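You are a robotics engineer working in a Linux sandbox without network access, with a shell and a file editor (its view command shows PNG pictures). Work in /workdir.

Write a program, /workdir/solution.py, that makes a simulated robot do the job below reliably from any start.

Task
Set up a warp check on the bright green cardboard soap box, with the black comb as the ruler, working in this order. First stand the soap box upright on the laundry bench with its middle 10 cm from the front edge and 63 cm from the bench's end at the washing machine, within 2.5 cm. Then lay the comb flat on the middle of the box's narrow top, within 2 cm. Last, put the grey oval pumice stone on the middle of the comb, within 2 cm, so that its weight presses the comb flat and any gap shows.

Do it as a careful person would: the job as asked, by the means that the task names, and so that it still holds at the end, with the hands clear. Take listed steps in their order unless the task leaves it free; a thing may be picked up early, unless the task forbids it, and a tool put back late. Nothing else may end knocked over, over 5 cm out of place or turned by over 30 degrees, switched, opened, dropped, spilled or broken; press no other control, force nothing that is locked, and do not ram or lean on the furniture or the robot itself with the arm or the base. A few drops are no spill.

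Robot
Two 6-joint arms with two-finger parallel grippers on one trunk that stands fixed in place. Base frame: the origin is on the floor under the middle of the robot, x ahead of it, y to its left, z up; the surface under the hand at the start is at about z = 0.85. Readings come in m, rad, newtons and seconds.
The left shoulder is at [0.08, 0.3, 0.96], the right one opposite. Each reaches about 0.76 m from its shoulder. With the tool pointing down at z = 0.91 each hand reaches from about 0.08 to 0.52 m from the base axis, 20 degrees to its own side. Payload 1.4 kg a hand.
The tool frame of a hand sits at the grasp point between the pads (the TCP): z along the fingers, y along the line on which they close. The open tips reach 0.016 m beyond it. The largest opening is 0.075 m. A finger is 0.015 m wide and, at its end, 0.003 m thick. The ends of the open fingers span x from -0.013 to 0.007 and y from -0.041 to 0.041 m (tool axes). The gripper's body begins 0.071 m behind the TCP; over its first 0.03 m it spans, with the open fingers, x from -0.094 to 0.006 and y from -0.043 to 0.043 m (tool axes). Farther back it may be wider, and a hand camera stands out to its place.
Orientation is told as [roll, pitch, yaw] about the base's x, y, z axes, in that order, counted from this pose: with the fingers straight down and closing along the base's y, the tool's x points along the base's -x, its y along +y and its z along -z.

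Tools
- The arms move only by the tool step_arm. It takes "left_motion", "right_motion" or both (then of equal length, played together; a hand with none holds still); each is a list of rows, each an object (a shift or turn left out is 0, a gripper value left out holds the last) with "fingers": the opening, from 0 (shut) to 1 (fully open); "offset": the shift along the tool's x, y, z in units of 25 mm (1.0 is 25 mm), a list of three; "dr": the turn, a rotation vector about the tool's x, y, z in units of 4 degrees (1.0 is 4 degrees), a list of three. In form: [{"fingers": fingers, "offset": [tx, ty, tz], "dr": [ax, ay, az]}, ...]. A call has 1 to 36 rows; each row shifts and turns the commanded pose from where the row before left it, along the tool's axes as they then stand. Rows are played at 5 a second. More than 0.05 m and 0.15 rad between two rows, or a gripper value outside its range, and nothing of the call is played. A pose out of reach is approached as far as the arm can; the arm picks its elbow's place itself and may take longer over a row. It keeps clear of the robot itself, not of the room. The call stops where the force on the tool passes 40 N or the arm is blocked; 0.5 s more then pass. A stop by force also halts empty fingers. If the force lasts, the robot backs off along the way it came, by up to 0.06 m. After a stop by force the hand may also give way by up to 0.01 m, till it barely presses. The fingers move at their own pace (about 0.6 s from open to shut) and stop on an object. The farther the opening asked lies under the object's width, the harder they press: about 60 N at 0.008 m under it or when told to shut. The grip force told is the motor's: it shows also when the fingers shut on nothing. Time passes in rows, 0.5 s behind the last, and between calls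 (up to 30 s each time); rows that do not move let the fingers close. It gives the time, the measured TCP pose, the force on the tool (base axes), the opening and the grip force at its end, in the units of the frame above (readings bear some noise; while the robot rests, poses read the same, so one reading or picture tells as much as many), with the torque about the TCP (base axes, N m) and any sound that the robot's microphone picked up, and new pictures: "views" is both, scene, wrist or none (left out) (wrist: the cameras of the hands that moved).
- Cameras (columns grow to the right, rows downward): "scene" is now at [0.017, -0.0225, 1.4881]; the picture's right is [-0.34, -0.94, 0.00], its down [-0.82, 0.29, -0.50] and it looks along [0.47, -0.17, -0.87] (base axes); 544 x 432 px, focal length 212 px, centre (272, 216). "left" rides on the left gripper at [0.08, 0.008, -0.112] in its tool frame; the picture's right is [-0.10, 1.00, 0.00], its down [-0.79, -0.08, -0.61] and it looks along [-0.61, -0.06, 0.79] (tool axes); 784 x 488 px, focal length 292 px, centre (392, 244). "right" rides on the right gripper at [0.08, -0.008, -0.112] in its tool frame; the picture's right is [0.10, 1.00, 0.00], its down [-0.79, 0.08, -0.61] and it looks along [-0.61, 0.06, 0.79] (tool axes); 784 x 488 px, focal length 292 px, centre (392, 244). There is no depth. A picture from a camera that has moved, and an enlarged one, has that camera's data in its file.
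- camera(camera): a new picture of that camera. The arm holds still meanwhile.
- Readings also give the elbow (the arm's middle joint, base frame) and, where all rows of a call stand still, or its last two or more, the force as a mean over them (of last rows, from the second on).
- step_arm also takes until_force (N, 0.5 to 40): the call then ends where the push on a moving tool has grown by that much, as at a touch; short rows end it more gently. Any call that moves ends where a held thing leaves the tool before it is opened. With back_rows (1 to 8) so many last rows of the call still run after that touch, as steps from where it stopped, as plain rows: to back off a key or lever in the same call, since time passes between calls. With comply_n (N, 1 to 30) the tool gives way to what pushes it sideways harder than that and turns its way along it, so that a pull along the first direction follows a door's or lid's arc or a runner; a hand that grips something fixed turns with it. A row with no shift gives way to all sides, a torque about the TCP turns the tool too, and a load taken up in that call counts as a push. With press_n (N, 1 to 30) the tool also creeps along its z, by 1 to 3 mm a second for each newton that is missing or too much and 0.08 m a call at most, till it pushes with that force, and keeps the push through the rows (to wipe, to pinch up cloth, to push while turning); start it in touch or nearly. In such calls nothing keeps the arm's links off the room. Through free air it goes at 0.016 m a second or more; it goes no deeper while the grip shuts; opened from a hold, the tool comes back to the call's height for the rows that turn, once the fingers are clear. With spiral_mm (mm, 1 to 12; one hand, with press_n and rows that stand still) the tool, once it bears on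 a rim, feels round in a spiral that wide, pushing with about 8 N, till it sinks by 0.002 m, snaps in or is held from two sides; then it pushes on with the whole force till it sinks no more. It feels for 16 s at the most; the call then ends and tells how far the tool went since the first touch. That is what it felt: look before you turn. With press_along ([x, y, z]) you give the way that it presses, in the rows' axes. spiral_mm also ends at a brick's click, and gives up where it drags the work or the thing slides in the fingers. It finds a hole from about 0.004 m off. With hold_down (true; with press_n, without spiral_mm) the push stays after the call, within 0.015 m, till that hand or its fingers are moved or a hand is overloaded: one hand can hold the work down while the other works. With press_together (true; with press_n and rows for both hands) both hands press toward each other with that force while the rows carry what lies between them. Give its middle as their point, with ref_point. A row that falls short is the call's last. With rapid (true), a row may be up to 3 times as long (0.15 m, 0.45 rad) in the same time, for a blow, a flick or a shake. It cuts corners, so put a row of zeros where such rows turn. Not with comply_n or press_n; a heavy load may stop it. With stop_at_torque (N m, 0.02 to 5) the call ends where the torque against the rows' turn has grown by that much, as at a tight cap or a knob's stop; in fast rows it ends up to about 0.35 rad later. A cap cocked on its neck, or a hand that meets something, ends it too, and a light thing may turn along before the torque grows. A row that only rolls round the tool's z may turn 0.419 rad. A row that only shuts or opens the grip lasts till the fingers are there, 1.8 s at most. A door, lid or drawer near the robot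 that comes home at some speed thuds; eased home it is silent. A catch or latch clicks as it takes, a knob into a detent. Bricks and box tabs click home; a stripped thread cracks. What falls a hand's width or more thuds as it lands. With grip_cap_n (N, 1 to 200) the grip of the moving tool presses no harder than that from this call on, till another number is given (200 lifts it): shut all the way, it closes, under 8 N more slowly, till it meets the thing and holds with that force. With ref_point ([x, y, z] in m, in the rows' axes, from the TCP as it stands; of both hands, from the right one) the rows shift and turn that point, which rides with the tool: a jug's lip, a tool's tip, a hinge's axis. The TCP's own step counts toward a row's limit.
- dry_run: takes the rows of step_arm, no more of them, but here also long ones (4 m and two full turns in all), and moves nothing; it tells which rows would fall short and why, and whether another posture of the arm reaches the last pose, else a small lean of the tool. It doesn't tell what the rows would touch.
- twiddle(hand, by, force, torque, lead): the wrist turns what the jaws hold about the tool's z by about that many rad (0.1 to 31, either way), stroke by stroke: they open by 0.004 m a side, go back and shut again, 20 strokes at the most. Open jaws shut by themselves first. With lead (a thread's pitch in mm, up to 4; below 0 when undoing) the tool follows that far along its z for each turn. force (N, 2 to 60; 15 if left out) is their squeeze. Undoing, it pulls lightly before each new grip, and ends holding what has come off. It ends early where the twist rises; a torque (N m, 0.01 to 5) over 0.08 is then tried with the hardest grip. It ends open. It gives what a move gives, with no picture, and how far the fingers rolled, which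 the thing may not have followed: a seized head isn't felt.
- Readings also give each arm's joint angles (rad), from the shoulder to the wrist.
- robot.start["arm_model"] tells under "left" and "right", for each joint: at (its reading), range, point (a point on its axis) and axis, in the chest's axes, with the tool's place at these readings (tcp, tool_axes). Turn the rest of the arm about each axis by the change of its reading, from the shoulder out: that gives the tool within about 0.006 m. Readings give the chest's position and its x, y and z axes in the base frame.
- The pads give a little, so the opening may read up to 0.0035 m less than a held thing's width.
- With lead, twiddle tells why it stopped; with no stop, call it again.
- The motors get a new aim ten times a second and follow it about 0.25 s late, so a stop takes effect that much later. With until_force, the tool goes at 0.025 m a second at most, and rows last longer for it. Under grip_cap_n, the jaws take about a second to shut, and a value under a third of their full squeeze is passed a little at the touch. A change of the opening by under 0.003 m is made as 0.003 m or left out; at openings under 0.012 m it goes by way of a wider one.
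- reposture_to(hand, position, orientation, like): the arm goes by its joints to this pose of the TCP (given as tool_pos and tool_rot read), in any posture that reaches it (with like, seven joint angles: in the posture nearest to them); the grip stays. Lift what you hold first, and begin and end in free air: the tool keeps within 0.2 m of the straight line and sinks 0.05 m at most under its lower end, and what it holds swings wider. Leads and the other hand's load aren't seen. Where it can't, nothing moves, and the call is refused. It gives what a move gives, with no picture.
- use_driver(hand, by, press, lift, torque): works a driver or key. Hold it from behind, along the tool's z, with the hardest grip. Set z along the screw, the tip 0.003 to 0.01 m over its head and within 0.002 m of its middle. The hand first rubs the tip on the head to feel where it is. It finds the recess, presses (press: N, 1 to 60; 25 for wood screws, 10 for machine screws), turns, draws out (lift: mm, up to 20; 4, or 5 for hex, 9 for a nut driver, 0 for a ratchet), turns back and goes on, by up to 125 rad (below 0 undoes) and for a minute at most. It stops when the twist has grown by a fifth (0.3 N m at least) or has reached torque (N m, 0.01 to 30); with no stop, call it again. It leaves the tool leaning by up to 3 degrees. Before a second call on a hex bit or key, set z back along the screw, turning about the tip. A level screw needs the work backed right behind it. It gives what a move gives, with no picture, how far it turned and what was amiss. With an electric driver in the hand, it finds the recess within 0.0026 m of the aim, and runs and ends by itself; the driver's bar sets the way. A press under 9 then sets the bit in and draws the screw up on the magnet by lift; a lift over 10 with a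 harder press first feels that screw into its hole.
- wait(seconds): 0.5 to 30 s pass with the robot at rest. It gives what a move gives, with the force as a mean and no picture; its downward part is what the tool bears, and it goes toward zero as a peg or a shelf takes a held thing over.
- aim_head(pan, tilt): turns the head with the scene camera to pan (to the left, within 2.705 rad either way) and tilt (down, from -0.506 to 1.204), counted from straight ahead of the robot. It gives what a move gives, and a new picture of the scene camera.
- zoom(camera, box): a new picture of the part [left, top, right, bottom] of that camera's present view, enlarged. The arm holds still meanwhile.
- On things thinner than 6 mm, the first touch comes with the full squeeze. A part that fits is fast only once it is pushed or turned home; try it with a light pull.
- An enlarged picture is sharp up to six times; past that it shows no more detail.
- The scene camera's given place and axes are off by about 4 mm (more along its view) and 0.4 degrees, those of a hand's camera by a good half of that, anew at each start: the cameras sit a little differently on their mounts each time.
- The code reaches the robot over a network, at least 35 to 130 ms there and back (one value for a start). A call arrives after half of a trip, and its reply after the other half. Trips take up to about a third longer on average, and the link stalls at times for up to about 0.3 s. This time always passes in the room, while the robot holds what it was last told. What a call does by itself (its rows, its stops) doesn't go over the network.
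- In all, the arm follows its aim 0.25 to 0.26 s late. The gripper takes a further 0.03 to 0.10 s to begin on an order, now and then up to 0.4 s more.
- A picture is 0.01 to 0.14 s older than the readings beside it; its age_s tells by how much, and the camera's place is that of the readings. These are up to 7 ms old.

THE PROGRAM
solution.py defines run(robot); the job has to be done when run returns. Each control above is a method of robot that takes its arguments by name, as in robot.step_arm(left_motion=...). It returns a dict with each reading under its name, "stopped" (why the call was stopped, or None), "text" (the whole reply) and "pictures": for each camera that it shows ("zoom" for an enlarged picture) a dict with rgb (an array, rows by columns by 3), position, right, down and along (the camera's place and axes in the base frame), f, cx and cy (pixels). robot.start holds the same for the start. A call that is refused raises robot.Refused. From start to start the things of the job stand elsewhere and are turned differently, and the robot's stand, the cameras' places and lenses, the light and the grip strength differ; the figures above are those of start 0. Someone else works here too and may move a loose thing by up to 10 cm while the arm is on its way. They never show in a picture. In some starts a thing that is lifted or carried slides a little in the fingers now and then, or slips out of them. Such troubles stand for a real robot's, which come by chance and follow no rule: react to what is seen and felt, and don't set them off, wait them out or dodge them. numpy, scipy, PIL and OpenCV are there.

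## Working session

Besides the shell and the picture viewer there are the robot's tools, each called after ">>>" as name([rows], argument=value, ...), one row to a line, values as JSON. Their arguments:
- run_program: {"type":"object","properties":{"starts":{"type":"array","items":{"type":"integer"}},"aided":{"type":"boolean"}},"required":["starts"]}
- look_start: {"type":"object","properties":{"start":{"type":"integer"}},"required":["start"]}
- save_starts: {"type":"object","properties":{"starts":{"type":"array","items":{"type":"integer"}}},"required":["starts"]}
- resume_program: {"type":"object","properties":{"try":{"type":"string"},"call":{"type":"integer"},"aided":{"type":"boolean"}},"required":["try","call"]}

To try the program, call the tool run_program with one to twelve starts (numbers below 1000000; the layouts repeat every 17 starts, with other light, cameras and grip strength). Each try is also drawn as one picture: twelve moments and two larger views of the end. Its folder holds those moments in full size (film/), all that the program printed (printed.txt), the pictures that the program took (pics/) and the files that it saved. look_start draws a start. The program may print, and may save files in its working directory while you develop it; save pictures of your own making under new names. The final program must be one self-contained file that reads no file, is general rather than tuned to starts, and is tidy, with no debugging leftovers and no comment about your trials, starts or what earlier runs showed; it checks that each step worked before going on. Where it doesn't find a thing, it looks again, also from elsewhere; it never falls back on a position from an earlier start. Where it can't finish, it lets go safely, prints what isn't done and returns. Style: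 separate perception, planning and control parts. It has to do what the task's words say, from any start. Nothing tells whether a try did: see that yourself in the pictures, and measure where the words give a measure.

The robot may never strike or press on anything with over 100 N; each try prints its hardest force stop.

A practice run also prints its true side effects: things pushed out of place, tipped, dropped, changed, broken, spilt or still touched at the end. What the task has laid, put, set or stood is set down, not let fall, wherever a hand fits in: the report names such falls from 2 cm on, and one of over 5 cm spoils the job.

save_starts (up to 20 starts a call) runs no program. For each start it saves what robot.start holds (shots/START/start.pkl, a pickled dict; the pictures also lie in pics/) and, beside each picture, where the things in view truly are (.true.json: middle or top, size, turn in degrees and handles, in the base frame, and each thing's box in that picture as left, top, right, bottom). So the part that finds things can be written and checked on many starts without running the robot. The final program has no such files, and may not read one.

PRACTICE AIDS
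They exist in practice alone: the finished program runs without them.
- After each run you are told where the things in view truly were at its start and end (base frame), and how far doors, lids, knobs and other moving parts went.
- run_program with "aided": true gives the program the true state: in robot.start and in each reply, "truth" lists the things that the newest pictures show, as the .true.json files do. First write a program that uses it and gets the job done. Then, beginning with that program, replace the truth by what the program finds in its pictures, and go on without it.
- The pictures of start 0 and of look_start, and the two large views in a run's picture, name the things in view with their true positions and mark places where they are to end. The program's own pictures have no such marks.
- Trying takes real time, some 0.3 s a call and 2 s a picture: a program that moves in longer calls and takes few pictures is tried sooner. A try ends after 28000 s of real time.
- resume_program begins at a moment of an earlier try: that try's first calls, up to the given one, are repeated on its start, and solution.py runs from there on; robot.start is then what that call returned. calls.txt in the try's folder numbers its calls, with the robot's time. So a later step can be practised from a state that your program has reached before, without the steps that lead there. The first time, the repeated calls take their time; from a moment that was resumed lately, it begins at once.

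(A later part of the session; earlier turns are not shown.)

```bash
cd /workdir && cat src/d_plan.py
```

```text
# ======================================================================================
# Planning
# ======================================================================================

TRAVEL_Z = 0.985
HEADROOM = 0.023
LEAST_MARGIN = 0.06
RELAY_COST = 1.0
TILTS = np.radians([8, 15, 22, 29, 36, 42, 47, 52])
# Where a thing may be taken: along it and above the usual place. The first is the best.
GRASP_OFFSETS = {BOX: ((0, 0), (-0.012, 0), (-0.022, 0), (-0.03, 0), (0, 0.016)),
                 COMB: ((-0.008, 0), (-0.03, 0), (0.03, 0), (-0.066, 0), (0.066, 0)),
                 STONE: ((0, 0),)}
FLIPS = (IDENTITY, Pose.level(0, 0, 0, np.pi))


class Reach:
    """Closed-form joint angles of one arm, to tell how well it reaches a pose."""

    def __init__(self, model, chest):
        points = np.array(model["point"]) + chest
        tool = Pose(turn(turn_of(np.array(model["tool_axes"]).T)), np.array(model["tcp"]) + chest)
        roll_axis = np.array(model["axis"][6])
        centre = points[6] + roll_axis * ((points[5] - points[6]) @ roll_axis)
        self.base = np.r_[points[0, :2], points[1, 2]]
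        self.shoulder_offset = np.linalg.norm(points[1] - self.base)
        self.upper, self.fore, self.wrist = np.linalg.norm(
            np.diff([points[1], points[3], points[4], centre], axis=0), axis=1)
        self.centre_in_tool = tool.inverse().apply(centre)
        joints = [1, 3, 4, 5, 6]
        zero = np.array(model["at"])[joints] - self.angles(tool)
        self.limits = np.array(model["range"])[joints] - zero[:, None]
        self.limits[1, 0] = 0.3

    def angles(self, tool):
        """Shoulder, elbow bend and the three wrist angles; the bend is 0 when out of reach."""
        centre = tool.apply(self.centre_in_tool) - self.base
        out = np.r_[centre[:2], 0] / np.hypot(*centre[:2])
        across = np.array([-out[1], out[0], 0])
        x, y, z = tool.R.T
        tilt = np.arctan2(z @ out, -z[2])
        r = centre @ out - self.shoulder_offset - self.wrist * np.sin(tilt)
        h = centre[2] + self.wrist * np.cos(tilt)
        cosine = (r * r + h * h - self.upper ** 2 - self.fore ** 2) / (2 * self.upper * self.fore)
        bend = np.arccos(np.clip(cosine, -1, 1))
        rise = np.arctan2(h, r) + np.arctan2(self.fore * np.sin(bend),
                                             self.upper + self.fore * np.cos(bend))
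        return np.array([-rise, bend, rise - bend - tilt, np.arcsin(np.clip(z @ across, -1, 1)),
                         np.arctan2(x @ across, y @ across)])

    def margin(self, tool):
        """The least angle that any joint has to spare."""
        angles = self.angles(tool)
        return min((angles - self.limits[:, 0]).min(), (self.limits[:, 1] - angles).min())

    def eased(self, tool):
        """A pose in free air, leant outward or drawn in as far as it takes to reach it well."""
        out = np.r_[(tool.p - self.base)[:2], 0]
        out /= np.linalg.norm(out)
        changes = sorted(itertools.product(np.arange(0, 0.6, 0.05), np.arange(0, 0.1, 0.01)),
                         key=lambda change: change[0] + 6 * change[1])
        poses = (tool.nudged(np.r_[-pull * out, lean * np.cross(out, UP)])
                 for lean, pull in changes)
        return next((pose for pose in poses if self.margin(pose) >= LEAST_MARGIN), tool)


def between(start, end, fraction):
    return start.nudged(start.step_to(end) * fraction)


def round_axis(start, end, fraction, axis):
    """A pose on the way from start to end that swings round an upright axis."""
    ends = (start, end)
    frames = [Pose.level(*axis[:2], 0, np.arctan2(*(pose.p - axis)[1::-1])) for pose in ends]
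    local = [frame.inverse() @ pose for frame, pose in zip(frames, ends)]
    return between(*frames, fraction) @ between(*local, fraction)


def backed_off(tool, height):
    """The tool raised by that much and drawn back along the plane of its fingers."""
    back = np.cross(UP, tool.R[:, 1])
    return tool.shifted(height * (UP + 0.6 * back / np.linalg.norm(back)))


def at_travel_height(tool):
    return backed_off(tool, max(TRAVEL_Z - tool.p[2], 0))


def skin(corners):
    """Points spread over a convex body, on the lines between its corners."""
    first, second = np.triu_indices(len(corners), 1)
    mix = np.linspace(0, 1, 13)[:, None, None]
    points = (corners[first] * mix + corners[second] * (1 - mix)).reshape(-1, 3)
    return points[np.unique(np.round(points / 0.008), axis=0, return_index=True)[1]]


def hand_skin(opening):
    return np.vstack([skin(part) for part in [*hand_parts(opening)[:3], HAND_CAMERA]])


HAND_SKIN = {thing: hand_skin(thing.opening) for thing in STACK}
THING_SKIN = {thing: skin(CUBOID * thing.size) for thing in STACK}


def clearance(points, blocks):
    """The least distance from points to any of the blocks (pose, size); below 0 inside."""
    least = 1.0
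    for pose, size in blocks:
        if np.linalg.norm(pose.p - points[0]) < 0.4:
            beyond = np.abs(pose.inverse().apply(points)) - size / 2
            distance = np.linalg.norm(np.maximum(beyond, 0), axis=1) + np.minimum(beyond.max(1), 0)
            least = min(least, distance.min())
    return least


def level_on(thing, point, yaw, surface):
    return Pose.level(point[0], point[1], surface + thing.size[2] / 2, yaw)


@dataclass
class World:
    bench: Bench
    poses: dict
    clutter: list

    def blocks(self, *left_out):
        return [(pose, thing.size) for thing, pose in self.poses.items() if thing not in left_out]

    def with_thing(self, thing, pose):
        return replace(self, poses={**self.poses, thing: pose})

    def under(self, thing, pose):
        """The things that carry this one at that pose."""
        plumb = pose.p[None] * (1, 1, 0)
        return [other for other, place in self.poses.items()
                if other is not thing and other.top(place) < thing.bottom(pose) + 0.001
                and clearance(plumb + place.p * UP, [(place, other.size)]) < 0.01]

    def load_on(self, thing):
        """The topmost thing that rests on this one, or None."""
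        return next((other for other in STACK[::-1] if other in self.poses and thing in self.poses
                     and thing in self.under(other, self.poses[other])), None)

    def pinches_box(self, thing, tool):
        """Whether fingers that close on the thin comb there would catch the box under it too."""
        return (thing is COMB and BOX in self.under(COMB, self.poses[COMB])
                and clearance(tool.apply([TIP]), [(self.poses[BOX], BOX.size)]) < 0.015)

    def likely_poses(self, thing):
        """Where to look first: where the thing was last, and under a raised thing of the stack."""
        poses = [self.poses[thing]] if thing in self.poses else []
        for upper in STACK[STACK.index(thing) + 1:][:1]:
            pose = self.poses.get(upper)
            if pose is not None and upper.is_raised(pose):
                poses.append(level_on(thing, pose.p, pose.yaw, upper.bottom(pose) - thing.size[2]))
        return poses

    def goal(self, thing):
        """Where the job wants the thing, given where the ones before it are."""
        if thing is BOX:
            return level_on(BOX, self.bench.mark, self.bench.corner.yaw, BENCH_Z)
        support = STACK[STACK.index(thing) - 1]
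        pose = self.poses[support]
        middle = pose.p
        if thing is STONE:
            # Halfway to the box's centre line, where the stone is safest from tipping.
            middle = middle - pose.R[:, 1] * ((middle - self.poses[BOX].p) @ pose.R[:, 1]) / 2
        return level_on(thing, middle, pose.yaw, support.top(pose))

    def miss(self, thing):
        """How far the thing's middle is from where the job wants it; infinite if not on it."""
        if not all(other in self.poses for other in STACK[:STACK.index(thing) + 1]):
            return np.inf
        pose, goal = self.poses[thing], self.goal(thing)
        if abs(pose.p[2] - goal.p[2]) > 0.002:
            return np.inf
        middle = goal.p if thing is not STONE else self.poses[COMB].p
        return np.linalg.norm((pose.p - middle)[:2])


@dataclass(frozen=True)
class Move:
    """One hand takes a thing from start to goal; style is the grasp's tilt and offset."""
    hand: str
    thing: Thing
    start: Pose
    goal: Pose
    style: tuple
    merit: float

    @property
    def grasp(self):
        return grasp_on(self.thing, *self.style)


def grasp_on(thing, tilt, offset):
    """The tool in the thing's axes: leant about the closing line, the pads beside its middle."""
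    depth = thing.size[2] / 2 - thing.tip_height
    pad = TIP - depth * np.array([np.sin(FINGER_LEAN), 0, np.cos(FINGER_LEAN)])
    axes = turn([0, -tilt, 0]) @ TOOL_DOWN
    return Pose(axes, np.array([offset[0], 0, offset[1]]) - axes @ pad)


class Planner:
    """Chooses hands, grasps and places. margins: for each hand, how well it reaches a pose."""

    def __init__(self, margins):
        self.margins = margins
        self.failures = Counter()

    def note_failure(self, move):
        """A grasp that keeps failing gives way to the next best."""
        self.failures[move.hand, move.thing, move.style] += 1

    def merit(self, world, hand, thing, pose, grasp):
        """How good it is to take or leave the thing at this pose; -inf if it can't be done."""
        tool = pose @ grasp
        margin = self.margins[hand]
        spare = min(margin(tool), margin(tool.shifted(0.03 * UP)))
        if spare < LEAST_MARGIN:
            return -np.inf
        camera_room = tool.apply(HAND_CAMERA)[:, 2].min() - BENCH_Z
        if camera_room < 0.01:
            return -np.inf
        points = tool.apply(HAND_SKIN[thing])
        supports = world.under(thing, pose)
        room = clearance(points, world.blocks(thing, *supports))
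        if room < 0.003:
            return -np.inf
        # From a flat hand the camera sees little of the bench, and a stone badly on the comb.
        flatness = max(np.arccos(-tool.R[2, 2]) - np.radians(30), 0)
        return (5 * min(spare - 0.35, 0) + 250 * min(room - 0.015, 0)
                + 60 * min(camera_room - 0.035, 0)
                - flatness * (15 if thing is STONE and supports else 1)
                + 60 * min(clearance(points, world.clutter) - 0.008, 0))

    def direct(self, world, thing, goals, hands=HANDS):
        """The best single move of the thing to one of the goals (pose, cost), or None."""
        best = None
        goals = [(pose @ flip, cost) for pose, cost in goals for flip in FLIPS]
        for hand, tilt, offset in itertools.product(hands, TILTS, GRASP_OFFSETS[thing]):
            grasp = grasp_on(thing, tilt, offset)
            merit = (-2 * abs(tilt - FINGER_LEAN) - 40 * math.dist(offset, GRASP_OFFSETS[thing][0])
                     - 0.2 * self.failures[hand, thing, (tilt, offset)] ** 2)
            starts = [(pose, np.inf if world.pinches_box(thing, pose @ grasp) else 0)
                      for pose in (world.poses[thing] @ flip for flip in FLIPS)]
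            ends = []
            for options in (starts, goals):
                if merit > (best.merit if best else -np.inf):
                    merits = [self.merit(world, hand, thing, pose, grasp) - cost
                              for pose, cost in options]
                    merit += max(merits)
                    ends.append(options[np.argmax(merits)][0])
            if merit > (best.merit if best else -np.inf):
                best = Move(hand, thing, *ends, (tilt, offset), merit)
        return best

    @staticmethod
    def goals(world, thing):
        """The thing's goal, and the same place with a turn, which costs a little."""
        turns = (0,) if thing is COMB else (0, -0.3, 0.3)
        goal = world.goal(thing)
        return [(goal @ Pose.level(0, 0, 0, yaw), 1.5 * abs(yaw)) for yaw in turns]

    @staticmethod
    def free_spots(world, thing):
        """Poses on the bare bench, off the box's mark, where a hand can get round the thing."""
        others = [*world.blocks(thing), *world.clutter,
                  (world.goal(BOX), np.array([COMB.size[0], 0.1, 0.09]))]
        spots = []
        for depth, along in itertools.product((0.03, 0.08, 0.13), np.arange(-0.3, 0.45, 0.04)):
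            point = world.bench.corner.apply([depth + thing.size[0] / 2, FROM_END + along, 0])
            pose = level_on(thing, point, world.bench.corner.yaw, BENCH_Z)
            if clearance(pose.apply(THING_SKIN[thing]), others) > 0.03:
                spots.append(pose)
        return spots

    def aside(self, world, thing):
        """A move of the thing to a free spot near it."""
        spots = [(pose, 5 * np.linalg.norm(pose.p - world.poses[thing].p))
                 for pose in self.free_spots(world, thing)]
        return self.direct(world, thing, sorted(spots, key=lambda spot: spot[1])[:20])

    def refuges(self, world, move, grasp):
        """Where a thing that is in the hand can be left, the nearest to its old place first."""
        spots = [spot @ flip for spot in self.free_spots(world, move.thing) for flip in FLIPS]
        spots = [(self.merit(world, move.hand, move.thing, spot, grasp)
                  - 10 * np.linalg.norm(spot.p - move.start.p), spot) for spot in spots]
        return [spot for merit, spot in sorted(spots, key=lambda s: -s[0]) if merit > -np.inf]

    def bring(self, world, thing):
        """The move to the thing's goal, or one to a spot from which that goes better."""
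        goals = self.goals(world, thing)
        best = self.direct(world, thing, goals)
        if best and best.merit > -RELAY_COST:
            return best
        merit = best.merit if best else -np.inf
        middle = np.array([0.8 * world.bench.mark[0], 0, BENCH_Z])
        spots = sorted(self.free_spots(world, thing), key=lambda s: np.linalg.norm(s.p - middle))
        for spot in spots[:12]:
            first = self.direct(world, thing, [(spot, 0)])
            second = first and self.direct(world.with_thing(thing, spot), thing, goals)
            if second and first.merit + second.merit - RELAY_COST > merit:
                best, merit = first, first.merit + second.merit - RELAY_COST
        return best

    def can_take(self, world, thing):
        return self.direct(world, thing, [(world.poses[thing], 0)]) is not None

    def in_the_way(self, world, thing, other):
        """Whether the other would be hit, or be hemmed in, by the thing at its goal."""
        goal = world.goal(thing)
        if clearance(goal.apply(THING_SKIN[thing]), [(world.poses[other], other.size)]) < 0.025:
            return True
        return (not self.can_take(world.with_thing(thing, goal), other)
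                and self.can_take(replace(world, poses={other: world.poses[other]}), other))

    def make_room(self, world, thing):
        """A move that takes away what lies on the thing or keeps the hand from it, or None."""
        points = world.poses[thing].apply(THING_SKIN[thing])
        gaps = {other: clearance(points, [(pose, other.size)])
                for other, pose in world.poses.items() if other is not thing}
        moves = (self.aside(world, world.load_on(other) or other)
                 for other in sorted(gaps, key=gaps.get) if gaps[other] < 0.07)
        return next(filter(None, moves), None)

    def next_move(self, world, thing):
        """What to do now to get this thing of the stack to its goal, or None."""
        if world.load_on(thing):
            return self.aside(world, world.load_on(thing))
        for other in STACK[:STACK.index(thing):-1]:
            if other in world.poses and self.in_the_way(world, thing, other):
                return (self.aside(world, world.load_on(other) or other)
                        or self.make_room(world, other))
        return self.bring(world, thing) or self.make_room(world, thing)


def carry_route(world, thing, start, goal, grasp):
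    """Poses of the thing from over start to over goal, as low as what lies between allows."""
    count = max(2, int(np.linalg.norm(goal.p - start.p) / 0.015) + 2)
    points = np.vstack([THING_SKIN[thing], grasp.apply(HAND_SKIN[thing])])
    obstacles = world.blocks(thing) + world.clutter
    lowest = BENCH_Z + thing.size[2] / 2 + HEADROOM
    route, heights = [], []
    for fraction in np.linspace(0, 1, count):
        pose = between(start, goal, fraction)
        swept = pose.apply(points) - (HEADROOM - 0.012) * UP
        z = max(lowest, pose.p[2] + HEADROOM) if fraction in (0, 1) else lowest
        while clearance(swept + (z - pose.p[2]) * UP, obstacles) < 0.012:
            z += 0.005
        route.append(pose)
        heights.append(z)
    heights = ndimage.maximum_filter1d(heights, 5)
    heights = np.minimum(np.maximum.accumulate(heights), np.maximum.accumulate(heights[::-1])[::-1])
    return [pose.shifted((z - pose.p[2]) * UP) for pose, z in zip(route, heights)]
```

```bash
cd /workdir && cat src/e_control.py; cat ed.py lib.py t31.py t35.py mkinj.py
```

```text
# ======================================================================================
# Control: the head and the arms
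# ======================================================================================

ROW_SHIFT, ROW_TURN, MOST_ROWS = 0.025, np.radians(4), 36
MOST_LEAD = 0.018
MOST_DOUBT = 0.015


class Trouble(Exception):
    """A step went wrong; the job takes a new look and goes on from what it sees."""


class Head:
    FRONT = (0.0, 0.92)

    def __init__(self, robot):
        self.robot = robot
        self.offset = IDENTITY
        self.wide = View.of(robot.start["pictures"]["scene"])

    def corrected(self, view):
        return view.at(view.pose @ self.offset)

    def aim(self, pan, tilt):
        self.wide = View.of(self.robot.aim_head(pan=pan, tilt=tilt)["pictures"]["scene"])

    def zoom(self, points):
        """An enlarged picture that shows these points."""
        pixels = np.clip(self.corrected(self.wide).project(points), 0, self.wide.size)
        half = np.maximum(np.ptp(pixels, axis=0) / 2, self.wide.size / 12)
        middle = np.clip((pixels.min(0) + pixels.max(0)) / 2, half, self.wide.size - half)
        box = [int(value) for value in np.r_[middle - half, middle + half]]
        reply = self.robot.zoom(camera="scene", box=box)
        return self.corrected(View.of(reply["pictures"]["zoom"]))

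    def close_up(self, point):
        return self.zoom(point + block((-0.14, 0.14), (-0.14, 0.14), (0,)))


class Arm:
    """One arm. Its poses are true ones: the motors' readings, corrected by its camera."""

    def __init__(self, robot, name):
        self.robot, self.name = robot, name
        self.reach = Reach(robot.start["arm_model"][name], np.array(robot.start["chest position"]))
        self.error = IDENTITY
        self.located_at = None
        self.camera_shifts = []
        self.parked = False
        self.note(robot.start)
        self.command = self.reading

    def note(self, reply):
        axes = Rotation.from_euler("xyz", reply[f"{self.name}_tool_rot"]).as_matrix() @ TOOL_DOWN
        self.reading = Pose(axes, np.array(reply[f"{self.name}_tool_pos"], float))
        self.width = reply[f"{self.name}_grip_width"]
        self.squeeze = reply[f"{self.name}_finger_force"]
        if self.name in reply["pictures"]:
            view = View.of(reply["pictures"][self.name])
            self.shot = view.at(self.reading.inverse() @ view.pose), self.reading
            shift = camera_shift(self.shot[0], self.width) if self.width > 0.06 else None
            if shift is not None:
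                self.camera_shifts.append(shift)
            trace("shift", shift)  # DEBUG

    @property
    def pose(self):
        return self.reading @ self.error

    def margin(self, pose):
        return self.reach.margin(pose @ self.error.inverse())

    def bodies(self):
        """The parts of the hand, which hide things from its camera."""
        return [self.pose.apply(part) for part in hand_parts(self.width)]

    def doubt(self, reading):
        """How far off the pose may be at this reading, going by where it was last located."""
        if self.located_at is None:
            return MOST_DOUBT
        shift, swing = np.linalg.norm(self.located_at.step_to(reading).reshape(2, 3), axis=1)
        return min(0.0008 + 0.02 * shift + 0.012 * swing, MOST_DOUBT)

    def see(self, bench_map):
        """Corrects the pose by the last picture. Gives that picture at its true place."""
        view, reading = self.shot
        mount = view.pose.shifted(np.median(self.camera_shifts or [np.zeros(3)], axis=0))
        for doubt in sorted({self.doubt(reading), MOST_DOUBT}):
            camera = bench_map.locate(view.at(reading @ self.error @ mount), doubt)
            if camera is not None:
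                error = reading.inverse() @ camera @ mount.inverse()
                if np.linalg.norm(error.p) < 0.035 and np.linalg.norm(turn_of(error.R)) < 0.25:
                    self.error, self.located_at = error, reading
                    break
        trace("see", self, camera)  # DEBUG
        return view.at(reading @ self.error @ mount)

    def check_located(self):
        if self.doubt(self.reading) > 0.004:
            raise Trouble(f"the {self.name} hand's camera doesn't recognise the bench")

    def play(self, commands, opening=None, picture=False, **options):
        """Sends commanded poses, one a row, and raises Trouble if the arm is stopped."""
        rows, last = [], self.command
        for command in commands:
            step = IDENTITY.step_to(last.inverse() @ command)
            rows.append({"offset": (step[:3] / ROW_SHIFT).tolist(),
                         "dr": (step[3:] / ROW_TURN).tolist()})
            last = command
        if opening is not None:
            rows[0]["fingers"] = float(np.clip(opening / MAX_OPENING, 0, 1))
        self.parked = False
        for first in range(0, len(rows), MOST_ROWS):
            part = rows[first:first + MOST_ROWS]
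            if picture and first + len(part) == len(rows):
                options["views"] = "wrist"
            try:
                reply = self.robot.step_arm(**{f"{self.name}_motion": part}, **options)
            except self.robot.Refused as refusal:
                raise Trouble(f"the {self.name} arm refused a move: {refusal}") from refusal
            self.note(reply)
            self.command = commands[first + len(part) - 1]
            trace("play", self, len(part), reply)  # DEBUG
            if reply["stopped"] or "out of reach" in reply["text"]:
                self.command = self.reading
                raise Trouble(f"the {self.name} arm stopped: {reply['stopped'] or 'out of reach'}")

    def follow(self, commands, pace, **options):
        """Goes through commanded poses at up to pace metres a row, easing in and out."""
        corners = [self.command, *commands]
        steps = np.array([a.step_to(b) for a, b in zip(corners, corners[1:])])
        costs = np.maximum(np.linalg.norm(steps[:, :3], axis=1) / pace,
                           np.linalg.norm(steps[:, 3:], axis=1) / min(4 * pace, 0.12))
        marks = np.r_[0, (costs + 1e-6).cumsum()]
        speeds = np.ones(int(marks[-1]) + 3)
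        speeds[[0, -1]] = 0.4
        places = np.interp(speeds.cumsum() / speeds.sum() * marks[-1], marks, range(len(marks)))
        legs = np.minimum(places.astype(int), len(steps) - 1)
        rows = [corners[leg].nudged(steps[leg] * (place - leg)) for leg, place in zip(legs, places)]
        self.play(rows + rows[-1:], **options)

    def move(self, *poses, pace=0.02, **options):
        """Goes through poses in free air, as near to each as it reaches well."""
        self.follow([self.reach.eased(pose @ self.error.inverse()) for pose in poses], pace,
                    **options)
        if np.linalg.norm(self.reading.p - self.command.p) > 0.03:
            self.command = self.reading
            raise Trouble(f"the {self.name} arm didn't get where it was sent")

    def correct(self, target, **options):
        """Adds what is still missing to the command, which takes up the joints' sag.

        The lead of the command is bounded, so that the tool never presses hard.
        """
        lead = self.command.p - self.reading.p
        excess = lead - np.clip(lead, -MOST_LEAD, MOST_LEAD)
        self.follow([self.command.shifted(-excess).nudged(self.pose.step_to(target))], 0.012,
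                    **options)

    def is_at(self, target, within):
        gap = self.pose.step_to(target)
        return np.linalg.norm(gap[:3]) < within and np.linalg.norm(gap[3:]) < 0.015

    def settle(self, target, within, tries):
        for _ in range(tries):
            if not self.is_at(target, within):
                self.correct(target)

    def hold_still(self, rows=1, **options):
        self.play([self.command] * rows, **options)

    def travel(self, pose, **options):
        """Rises clear of the things, swings round the shoulder and comes down to the pose."""
        ends = [at_travel_height(self.pose), at_travel_height(pose)]
        swing = [round_axis(*ends, fraction, self.reach.base) for fraction in np.linspace(0, 1, 9)]
        self.move(*swing, pose, pace=0.035, **options)

    def facing(self, heading, distance):
        """A pose at travel height, that far from the shoulder, with the fingers nearly down."""
        frame = Pose.level(*self.reach.base[:2], 0, heading)
        return frame @ Pose(turn([0, -0.15, 0]) @ TOOL_DOWN, np.array([distance, 0, TRAVEL_Z]))

    def park(self):
        """Goes to the robot's side, out of the head's sight of the bench."""
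        if not self.parked:
            self.travel(self.facing(np.sign(self.reach.base[1]) * 1.45, 0.22))
            self.parked = True
            if np.linalg.norm(self.command.p - self.reading.p) > 0.007:
                self.command = self.reading


def sub(f,a,b):
    f='/workdir/src/'+f
    s=open(f).read(); assert s.count(a)==1,(f,a,s.count(a)); open(f,'w').write(s.replace(a,b))
def cut(f,a,b,new):
    f='/workdir/src/'+f
    s=open(f).read(); assert s.count(a)==1,(f,a,s.count(a)); i=s.index(a); j=s.index(b,i) if b else len(s); open(f,'w').write(s[:i]+new+s[j:])
import glob,pickle,json,time,sys
from mont import mont
TR=[]
def trace(*a): TR.append(a)
for f in sorted(glob.glob('/workdir/src/[a-y]_*.py')): exec(compile(open(f).read(),f,'exec'))
np.set_printoptions(suppress=True,linewidth=200)
def mmdeg(s): return np.r_[s[:3]*1000,np.degrees(s[3:])].round(1)
def truth(s):
    T={}
    for c in ['left','right','scene']:
        for t in json.load(open(f'/workdir/shots/{s%17}/pics/000_{c}.true.json'))['things']: T[t['name']]=t
    return T
def probe(p): return {t:r for t,r,c in pickle.load(open(f'/workdir/runs/{p}/log.pkl','rb'))}
exec(open('/workdir/dbgdraw.py').read())
def fits(run):
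    out=[];rgb=None
    for name,png,R,p,f,c,gR,gp,hid,*more in pickle.load(open(f'/workdir/runs/{run}/fits.pkl','rb')):
        if png is not None: rgb=cv2.imdecode(png,1)
        out.append((next(t for t in STACK if t.name==name),View(rgb,Pose(R,p),f,c),Pose(gR,gp),np.unpackbits(hid)[:rgb.shape[0]*rgb.shape[1]].reshape(rgb.shape[:2])>0,*more))
    return out
def crop(view,thing,pose,im,size=260):
    c=np.clip(outline(view,pose.apply(thing.points))[0],0,view.size);mid=(c.min(0)+c.max(0))/2;r=max((c.max(0)-c.min(0)).max()*.75,20);k=size/2/r
    return cv2.warpAffine(im,np.float32([[k,0,size/2-mid[0]*k],[0,k,size/2-mid[1]*k]]),(size,size))

def refit(F,k,guess=None,spread=None):
    global silhouette,grow
    th,v,g,h,sp,axes,cov=F[k];TR.clear()
    sp=sp if spread is None else spread
    if sp[0]==.02: sp=RESTING
    sp=next((q for q in (RESTING,ROUGH) if np.allclose(q,sp)),sp)
    if not isinstance(cov,float): r=fit_outline(th,v,guess or g,sp,cov,axes);return r,TR[-1]
    _s,_g=silhouette,grow;tag=h.copy()
    silhouette=lambda view,*b:(tag if len(b)==0 else _s(view,*b));grow=lambda m,r:(h if m is tag else _g(m,r))
    try: r=fit_outline(th,v,guess or g,sp,(),axes)
    finally: silhouette,grow=_s,_g
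    return r,TR[-1]
def line(t): return f'{t[8]}/{t[9]} f{t[10]:.2f} L{t[11]:.2f}'
def pic(run,name):
    d=json.load(open(f'/workdir/runs/{run}/pics/{name}.json'));d['rgb']=cv2.imread(f'/workdir/runs/{run}/pics/{name}.png')[...,::-1].copy();return View.of(d)
from lib import *
run='015_start61'
off=Pose(*pickle.load(open('/tmp/off61.pkl','rb')))
C=lambda n:(lambda v:v.at(v.pose@off))(pic(run,n))
w=World(Bench(Pose.level(.30,-.73,.85,0)),{},[])
gs=search(COMB,C('168_zoom'),w.bench,())
TR.clear();f=best_match(w,COMB,[(C(n),g) for g,n in zip(gs,('171_zoom','172_zoom'))]);print(f.pose.p,[(t[1].name,line(t),t[4].p.round(3)) for t in TR])
from lib import *
D={(r,n):(o,w,T) for r,n,o,w,T in pickle.load(open('/tmp/ov.pkl','rb'))}
for run,n in (('016_start5','119_zoom'),('016_start61','116_zoom'),('016_start0','129_zoom')):
    off,w,T=D[run,n];C=lambda n:(lambda v:v.at(v.pose@Pose(*off)))(pic(run,n))
    world=World(Bench(Pose.level(T[0]-.37,T[1]-.775,.85,0)),{t:Pose.level(*w[k][0],np.radians(w[k][1])) for k,t in (('comb',COMB),('soap',BOX))},[])
    gs=search(STONE,C(n),world.bench,())[:4];v=C('%03d_zoom'%(int(n[:3])+2));TR.clear()
    f=best_match(world,STONE,[(v,g) for g in gs])
    print(run,[(g.p.round(3).tolist(),round(np.degrees(g.yaw))) for g in gs],f and (f.pose.p.round(4),round(np.degrees(f.pose.yaw))),[(t[1].name[:4],line(t),t[-1]) for t in TR])
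    o=[draw_fit(t[:11])[0] for t in TR if t[1] is STONE];cv2.imwrite(f'v/{run}.png',np.hstack(o[:2]))
mont('v/a.png',3,[f'v/016_start{s}.png' for s in (5,61,0)])
import sys,json
from lib import truth
plan=eval(sys.argv[1])
keys={}
for s,v in plan.items():
    T=truth(s);b=T['soap box'];m=b['centre'];keys[(round(m[0],3),round(m[1],3))]=v
open('inject.py','w').write('''
_PLAN=%r
_run2=run
def run(robot):
    t=robot.start["truth"];t=t["things"] if isinstance(t,dict) else t
    m=next(x["centre"] for x in t if x["name"]=="soap box")
    _STATE["inj"]=min(_PLAN.items(),key=lambda kv:math.dist(kv[0],m[:2]))[1]
    _run2(robot)
_set_down=Transfer.set_down
def _sd(self,goal):
    inj=_STATE.get("inj")
    if inj and self.thing.name.startswith(inj[0]) and (goal.p[2]>0.9 or self.thing is BOX):
        route=carry_route(self.world,self.thing,self.pose,goal,self.hold.inverse())
        k=next(k for k,p in enumerate(route) if np.linalg.norm((p.p-goal.p)[:2])<0.08)
        d=np.sign(route[0].p[1]-goal.p[1])*np.array([0,inj[1],0])
        end=route[-1].shifted(d)
        if self.thing is BOX: end=end.nudged(np.r_[0,0,0.01,inj[2],0,0])
        self.carry(route[:k+1]+[end])
        _STATE["inj"]=None
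        self.arm.hold_still(5,opening=0.075)
        raise Trouble(f"TEST DROP {inj}")
    return _set_down(self,goal)
Transfer.set_down=_sd
'''%keys)
```

```bash
cd /workdir && ls /tmp/*.pkl; cat t30.py | head -20; python3 t31.py; cat fv.py; python3 fv.py 018_start66 25 26 27 30 31 32 33; ls runs/018_start66/pics | head -80 | tr '\n' ' '
```

```text
/tmp/off61.pkl
/tmp/ov.pkl
from lib import *
run='015_start61'
views=[pic(run,n) for n in ('007_zoom','009_zoom','011_zoom','013_zoom')]
off=mount_offset(views,Grid(0.3,0.72,-0.3,0.12))
C=lambda n:(lambda v:v.at(v.pose@off))(pic(run,n))
bench=Bench(Pose.level(.30,-.73,.85,0))
ov=C('168_zoom')
gs=search(COMB,ov,bench,())
print(TR[-1])
for g,n in zip(gs,('171_zoom','172_zoom')):
    TR.clear();f=fit_outline(COMB,C(n),g,ROUGH,[]);print(n,g.p.round(3),round(g.yaw,2),line(TR[-1]),TR[-1][4].p.round(4),TR[-1][4].yaw,f and f.share)
    for nn in ('171_zoom','172_zoom','201_zoom'):
        TR.clear();f2=fit_outline(COMB,C(nn),TR0 if 0 else (f.pose if f else g),RESTING,[]);print('   ',nn,line(TR[-1]),TR[-1][4].p.round(4),bool(f2))
print([g.p.round(3) for g in search(BOX,ov,bench,())],TR[-1])
pickle.dump((off.R,off.p),open('/tmp/off61.pkl','wb'))
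[ 0.40420036 -0.20254669  0.91      ] [('comb', '109/120 f1.00 L0.56', array([ 0.437, -0.223,  0.852])), ('comb', '106/120 f0.91 L0.49', array([ 0.404, -0.203,  0.91 ])), ('soap box', '87/120 f0.62 L0.59', array([ 0.409, -0.202,  0.879]))]
from lib import *
F=fits(sys.argv[1]);a=[];b=[]
for k in map(int,sys.argv[2:]):
    r,t=refit(F,k);o,l=draw_fit(t[:11]);cv2.putText(o,str(k),(2,255),0,.5,(255,255,255));a.append(o);b.append(l)
mont('v/a.png',len(a),a+b)
000_left.json 000_left.png 000_right.json 000_right.png 000_scene.json 000_scene.png 001_right.json 001_right.png 002_left.json 002_left.png 006_scene.json 006_scene.png 007_zoom.json 007_zoom.png 008_scene.json 008_scene.png 009_zoom.json 009_zoom.png 010_scene.json 010_scene.png 011_zoom.json 011_zoom.png 012_scene.json 012_scene.png 013_zoom.json 013_zoom.png 014_scene.json 014_scene.png 015_zoom.json 015_zoom.png 016_zoom.json 016_zoom.png 017_scene.json 017_scene.png 018_zoom.json 018_zoom.png 019_zoom.json 019_zoom.png 020_zoom.json 020_zoom.png 021_zoom.json 021_zoom.png 022_zoom.json 022_zoom.png 023_zoom.json 023_zoom.png 024_zoom.json 024_zoom.png 025_zoom.json 025_zoom.png 026_zoom.json 026_zoom.png 028_zoom.json 028_zoom.png 029_zoom.json 029_zoom.png 030_right.json 030_right.png 032_right.json 032_right.png 033_right.json 033_right.png 034_right.json 034_right.png 037_right.json 037_right.png 039_right.json 039_right.png 040_right.json 040_right.png 042_right.json 042_right.png 043_right.json 043_right.png 044_right.json 044_right.png 046_right.json 046_right.png 052_zoom.json 052_zoom.png 
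```

```bash
cd /workdir && grep -n "" runs/018_start66/log.txt | sed -n 1,140p | cut -c1-190 | grep -v " shift\| see " | tail -60
```

```text
75:  play r t81.3 n22 at [0.4651, -0.1781, 0.915] lag -2.0 1.1 2.2 / -0.1 0.0 -0.2 F[-2.6, -0.4, 0.7] w0.0499 g0.1 
77:   fit#22 comb f292 3.7 19.5 0.0 / 0.0 0.0 -2.0 48/120 0.87 L0.06 BAD
78:  play r t83.3 n3 at [0.4668, -0.1742, 0.9161] lag -0.9 1.4 2.0 / -0.1 -0.4 -0.3 F[0.8, 0.2, 0.1] w0.0619 g0.0 
79:  play r t85.2 n6 at [0.4557, -0.1742, 0.9289] lag -0.0 -0.0 -5.7 / -0.3 0.8 0.3 F[6.7, 1.6, -0.3] w0.0619 g0.0 
80:PRINT Looking again: the comb is no longer where it was.
81:  play r t90.0 n21 at [0.086, -0.5188, 0.9857] lag -0.5 -0.4 0.7 / -0.4 -0.0 0.0 F[-0.1, -4.3, 2.4] w0.0619 g0.2 
82:   fit#23 pumice stone f1098 -0.1 0.1 0.0 / 0.0 0.0 0.0 117/120 0.71 L0.95 
83:   fit#24 comb f1350 0.0 0.0 0.0 / 0.0 0.0 0.0 0/120 0.13 L0.01 BAD
84:search comb [0.84, 0.72]
85:   fit#25 comb f1309 0.8 -3.3 0.0 / 0.0 0.0 0.3 84/120 0.96 L0.70 
86:   fit#26 comb f1178 8.7 -1.2 0.0 / 0.0 0.0 0.3 84/120 0.85 L0.51 
87:   fit#27 soap box f1178 25.7 24.7 0.0 / 0.0 0.0 -16.9 45/120 0.76 L0.38 
88:   fit#28 soap box f1283 0.1 -0.1 0.0 / 0.0 0.0 0.2 105/120 0.90 L0.83 
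89:WORLD pumi [0.4377, 0.3779, 0.864] y-0.2 miss inf; comb [0.4197, -0.135, 0.91] y0.3 miss 45.3; soap [0.4473, -0.099, 0.879] y0.3 miss 2.0; 9
90:MOVE right comb tilt 22 to [0.4473, -0.099, 0.91] y0.3 merit -1.6
91:  play r t98.1 n20 at [0.3609, -0.1333, 0.9731] lag -0.2 1.9 2.4 / 0.4 -0.3 0.1 F[-0.3, -0.6, -0.9] w0.0489 g0.1 
93:   fit#29 comb f292 -6.9 -8.9 0.0 / 0.0 0.0 0.1 51/120 0.61 L0.37 BAD
94:  play r t100.2 n3 at [0.3618, -0.1362, 0.9713] lag -0.0 2.0 1.6 / 0.5 -0.2 0.1 F[-0.9, 0.0, 0.0] w0.0608 g0.0 
95:  play r t102.0 n6 at [0.351, -0.1362, 0.9831] lag 0.3 0.2 -6.7 / -0.5 1.0 0.4 F[-0.3, -0.6, -2.0] w0.0608 g0.1 
96:PRINT Looking again: the comb is no longer where it was.
97:  play r t106.6 n20 at [0.0853, -0.5187, 0.9869] lag -1.2 -0.3 1.9 / -0.5 0.2 0.1 F[1.4, -3.0, 1.4] w0.0608 g0.0 
98:   fit#30 pumice stone f1098 0.1 -0.1 0.0 / 0.0 0.0 0.2 116/120 0.71 L0.96 
99:   fit#31 comb f1200 -0.1 -0.1 0.0 / 0.0 0.0 -0.0 83/120 0.85 L0.51 
100:   fit#32 soap box f1283 -0.0 -0.0 0.0 / 0.0 0.0 -0.1 104/120 0.90 L0.82 
101:WORLD pumi [0.4378, 0.3778, 0.864] y-0.0 miss inf; comb [0.4196, -0.1351, 0.91] y0.2 miss 45.4; soap [0.4473, -0.099, 0.879] y0.2 miss 2.0; 9
102:MOVE right comb tilt 29 to [0.4473, -0.099, 0.91] y0.2 merit -1.7
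103:  play r t113.2 n20 at [0.358, -0.1321, 0.9722] lag -1.2 3.2 1.8 / 0.3 -0.4 0.1 F[0.6, -0.2, 2.6] w0.0489 g0.1 
105:   fit#33 comb f292 -13.4 -7.2 0.0 / 0.0 0.0 0.2 51/120 0.59 L0.36 BAD
106:  play r t115.2 n3 at [0.3577, -0.1337, 0.971] lag -1.3 2.4 1.1 / 0.2 -0.1 0.0 F[-1.1, -1.1, 0.5] w0.0608 g0.0 
107:  play r t117.0 n6 at [0.346, -0.1342, 0.9832] lag -0.6 -0.4 -6.4 / -0.5 0.9 0.4 F[0.9, -1.1, -2.5] w0.0608 g0.0 
108:PRINT Looking again: the comb is no longer where it was.
109:  play r t121.4 n19 at [0.0871, -0.5192, 0.9851] lag 0.6 -0.8 0.1 / -0.6 0.1 -0.4 F[1.7, -2.2, 1.8] w0.0608 g0.1 
110:   fit#34 pumice stone f1098 -0.1 0.0 0.0 / 0.0 0.0 -0.2 116/120 0.72 L0.94 
111:   fit#35 comb f1200 0.1 -0.1 0.0 / 0.0 0.0 -0.0 86/120 0.85 L0.51 
112:   fit#36 soap box f1283 -0.0 -0.0 0.0 / 0.0 0.0 0.1 105/120 0.90 L0.83 
113:WORLD pumi [0.4377, 0.3778, 0.864] y-0.2 miss inf; comb [0.4197, -0.1351, 0.91] y0.2 miss 45.4; soap [0.4473, -0.0991, 0.879] y0.3 miss 2.0; 9
114:MOVE right comb tilt 22 to [0.4473, -0.0991, 0.91] y0.3 merit -1.8
115:  play r t128.0 n20 at [0.3607, -0.1342, 0.9723] lag -0.4 1.1 1.6 / 0.3 0.0 0.2 F[-0.3, -0.3, 0.7] w0.051 g0.0 
117:   fit#37 comb f292 -6.5 -7.8 0.0 / 0.0 0.0 0.1 51/120 0.61 L0.37 BAD
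118:  play r t129.8 n3 at [0.361, -0.1332, 0.9726] lag -0.3 1.1 1.5 / 0.4 -0.1 0.3 F[0.0, -0.7, 1.7] w0.0629 g0.1 
119:  play r t131.6 n6 at [0.3514, -0.1344, 0.9841] lag 1.5 -1.1 -7.0 / -0.5 0.7 0.2 F[1.1, -0.6, -1.6] w0.0629 g0.1 
120:PRINT Looking again: the comb is no longer where it was.
121:  play r t136.4 n20 at [0.086, -0.5214, 0.9868] lag -0.5 -3.0 1.8 / -0.2 0.3 0.1 F[1.1, -0.6, 0.6] w0.0629 g0.2 
122:   fit#38 pumice stone f1098 0.0 0.0 0.0 / 0.0 0.0 -0.1 116/120 0.71 L0.94 
123:   fit#39 comb f1200 -0.1 0.0 0.0 / 0.0 0.0 0.0 86/120 0.85 L0.51 
124:   fit#40 soap box f1283 0.1 0.0 0.0 / 0.0 0.0 -0.1 104/120 0.90 L0.82 
125:WORLD pumi [0.4377, 0.3778, 0.864] y-0.4 miss inf; comb [0.4197, -0.1351, 0.91] y0.2 miss 45.5; soap [0.4473, -0.099, 0.879] y0.3 miss 2.0; 9
126:MOVE right comb tilt 15 to [0.4473, -0.099, 0.91] y0.3 merit -1.8
127:  play r t143.1 n20 at [0.3629, -0.1336, 0.9736] lag 0.0 1.7 2.9 / 0.3 -0.4 0.1 F[-2.1, -0.3, -0.2] w0.0499 g0.1 
129:   fit#41 comb f292 -0.9 -8.0 0.0 / 0.0 0.0 0.2 44/113 0.64 L0.34 BAD
130:  play r t145.1 n3 at [0.363, -0.1329, 0.9733] lag 0.1 1.5 2.1 / 0.3 -0.2 0.1 F[-1.9, 0.1, 0.1] w0.0619 g0.1 
131:  play r t146.9 n6 at [0.3518, -0.1335, 0.9836] lag -0.1 -0.5 -8.3 / -0.5 1.1 0.3 F[0.8, -0.6, -2.2] w0.0619 g0.0 
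132:PRINT Looking again: the comb is no longer where it was.
133:  play r t151.6 n20 at [0.0876, -0.52, 0.9853] lag 1.1 -1.6 0.3 / -0.2 0.2 -0.2 F[1.1, -2.0, 0.9] w0.0619 g0.0 
134:   fit#42 pumice stone f1098 0.1 0.0 0.0 / 0.0 0.0 0.1 113/120 0.72 L0.91 
135:   fit#43 comb f1200 -0.1 0.0 0.0 / 0.0 0.0 0.0 85/120 0.85 L0.51 
136:   fit#44 soap box f1283 -0.0 -0.0 0.0 / 0.0 0.0 0.0 104/120 0.90 L0.82 
137:WORLD pumi [0.4378, 0.3778, 0.864] y-0.3 miss inf; comb [0.4196, -0.1351, 0.91] y0.2 miss 45.5; soap [0.4473, -0.099, 0.879] y0.3 miss 2.0; 9
138:MOVE right comb tilt 29 to [0.4473, -0.099, 0.91] y0.3 merit -1.9
139:  play r t158.4 n20 at [0.3601, -0.1325, 0.9724] lag 1.0 2.9 2.0 / 0.3 -0.3 -0.0 F[-0.9, -0.4, 1.3] w0.0499 g0.1 
```

```bash
cd /workdir && python3 fv.py 018_start66 25 26 27 29
```

```text
(no output)
```

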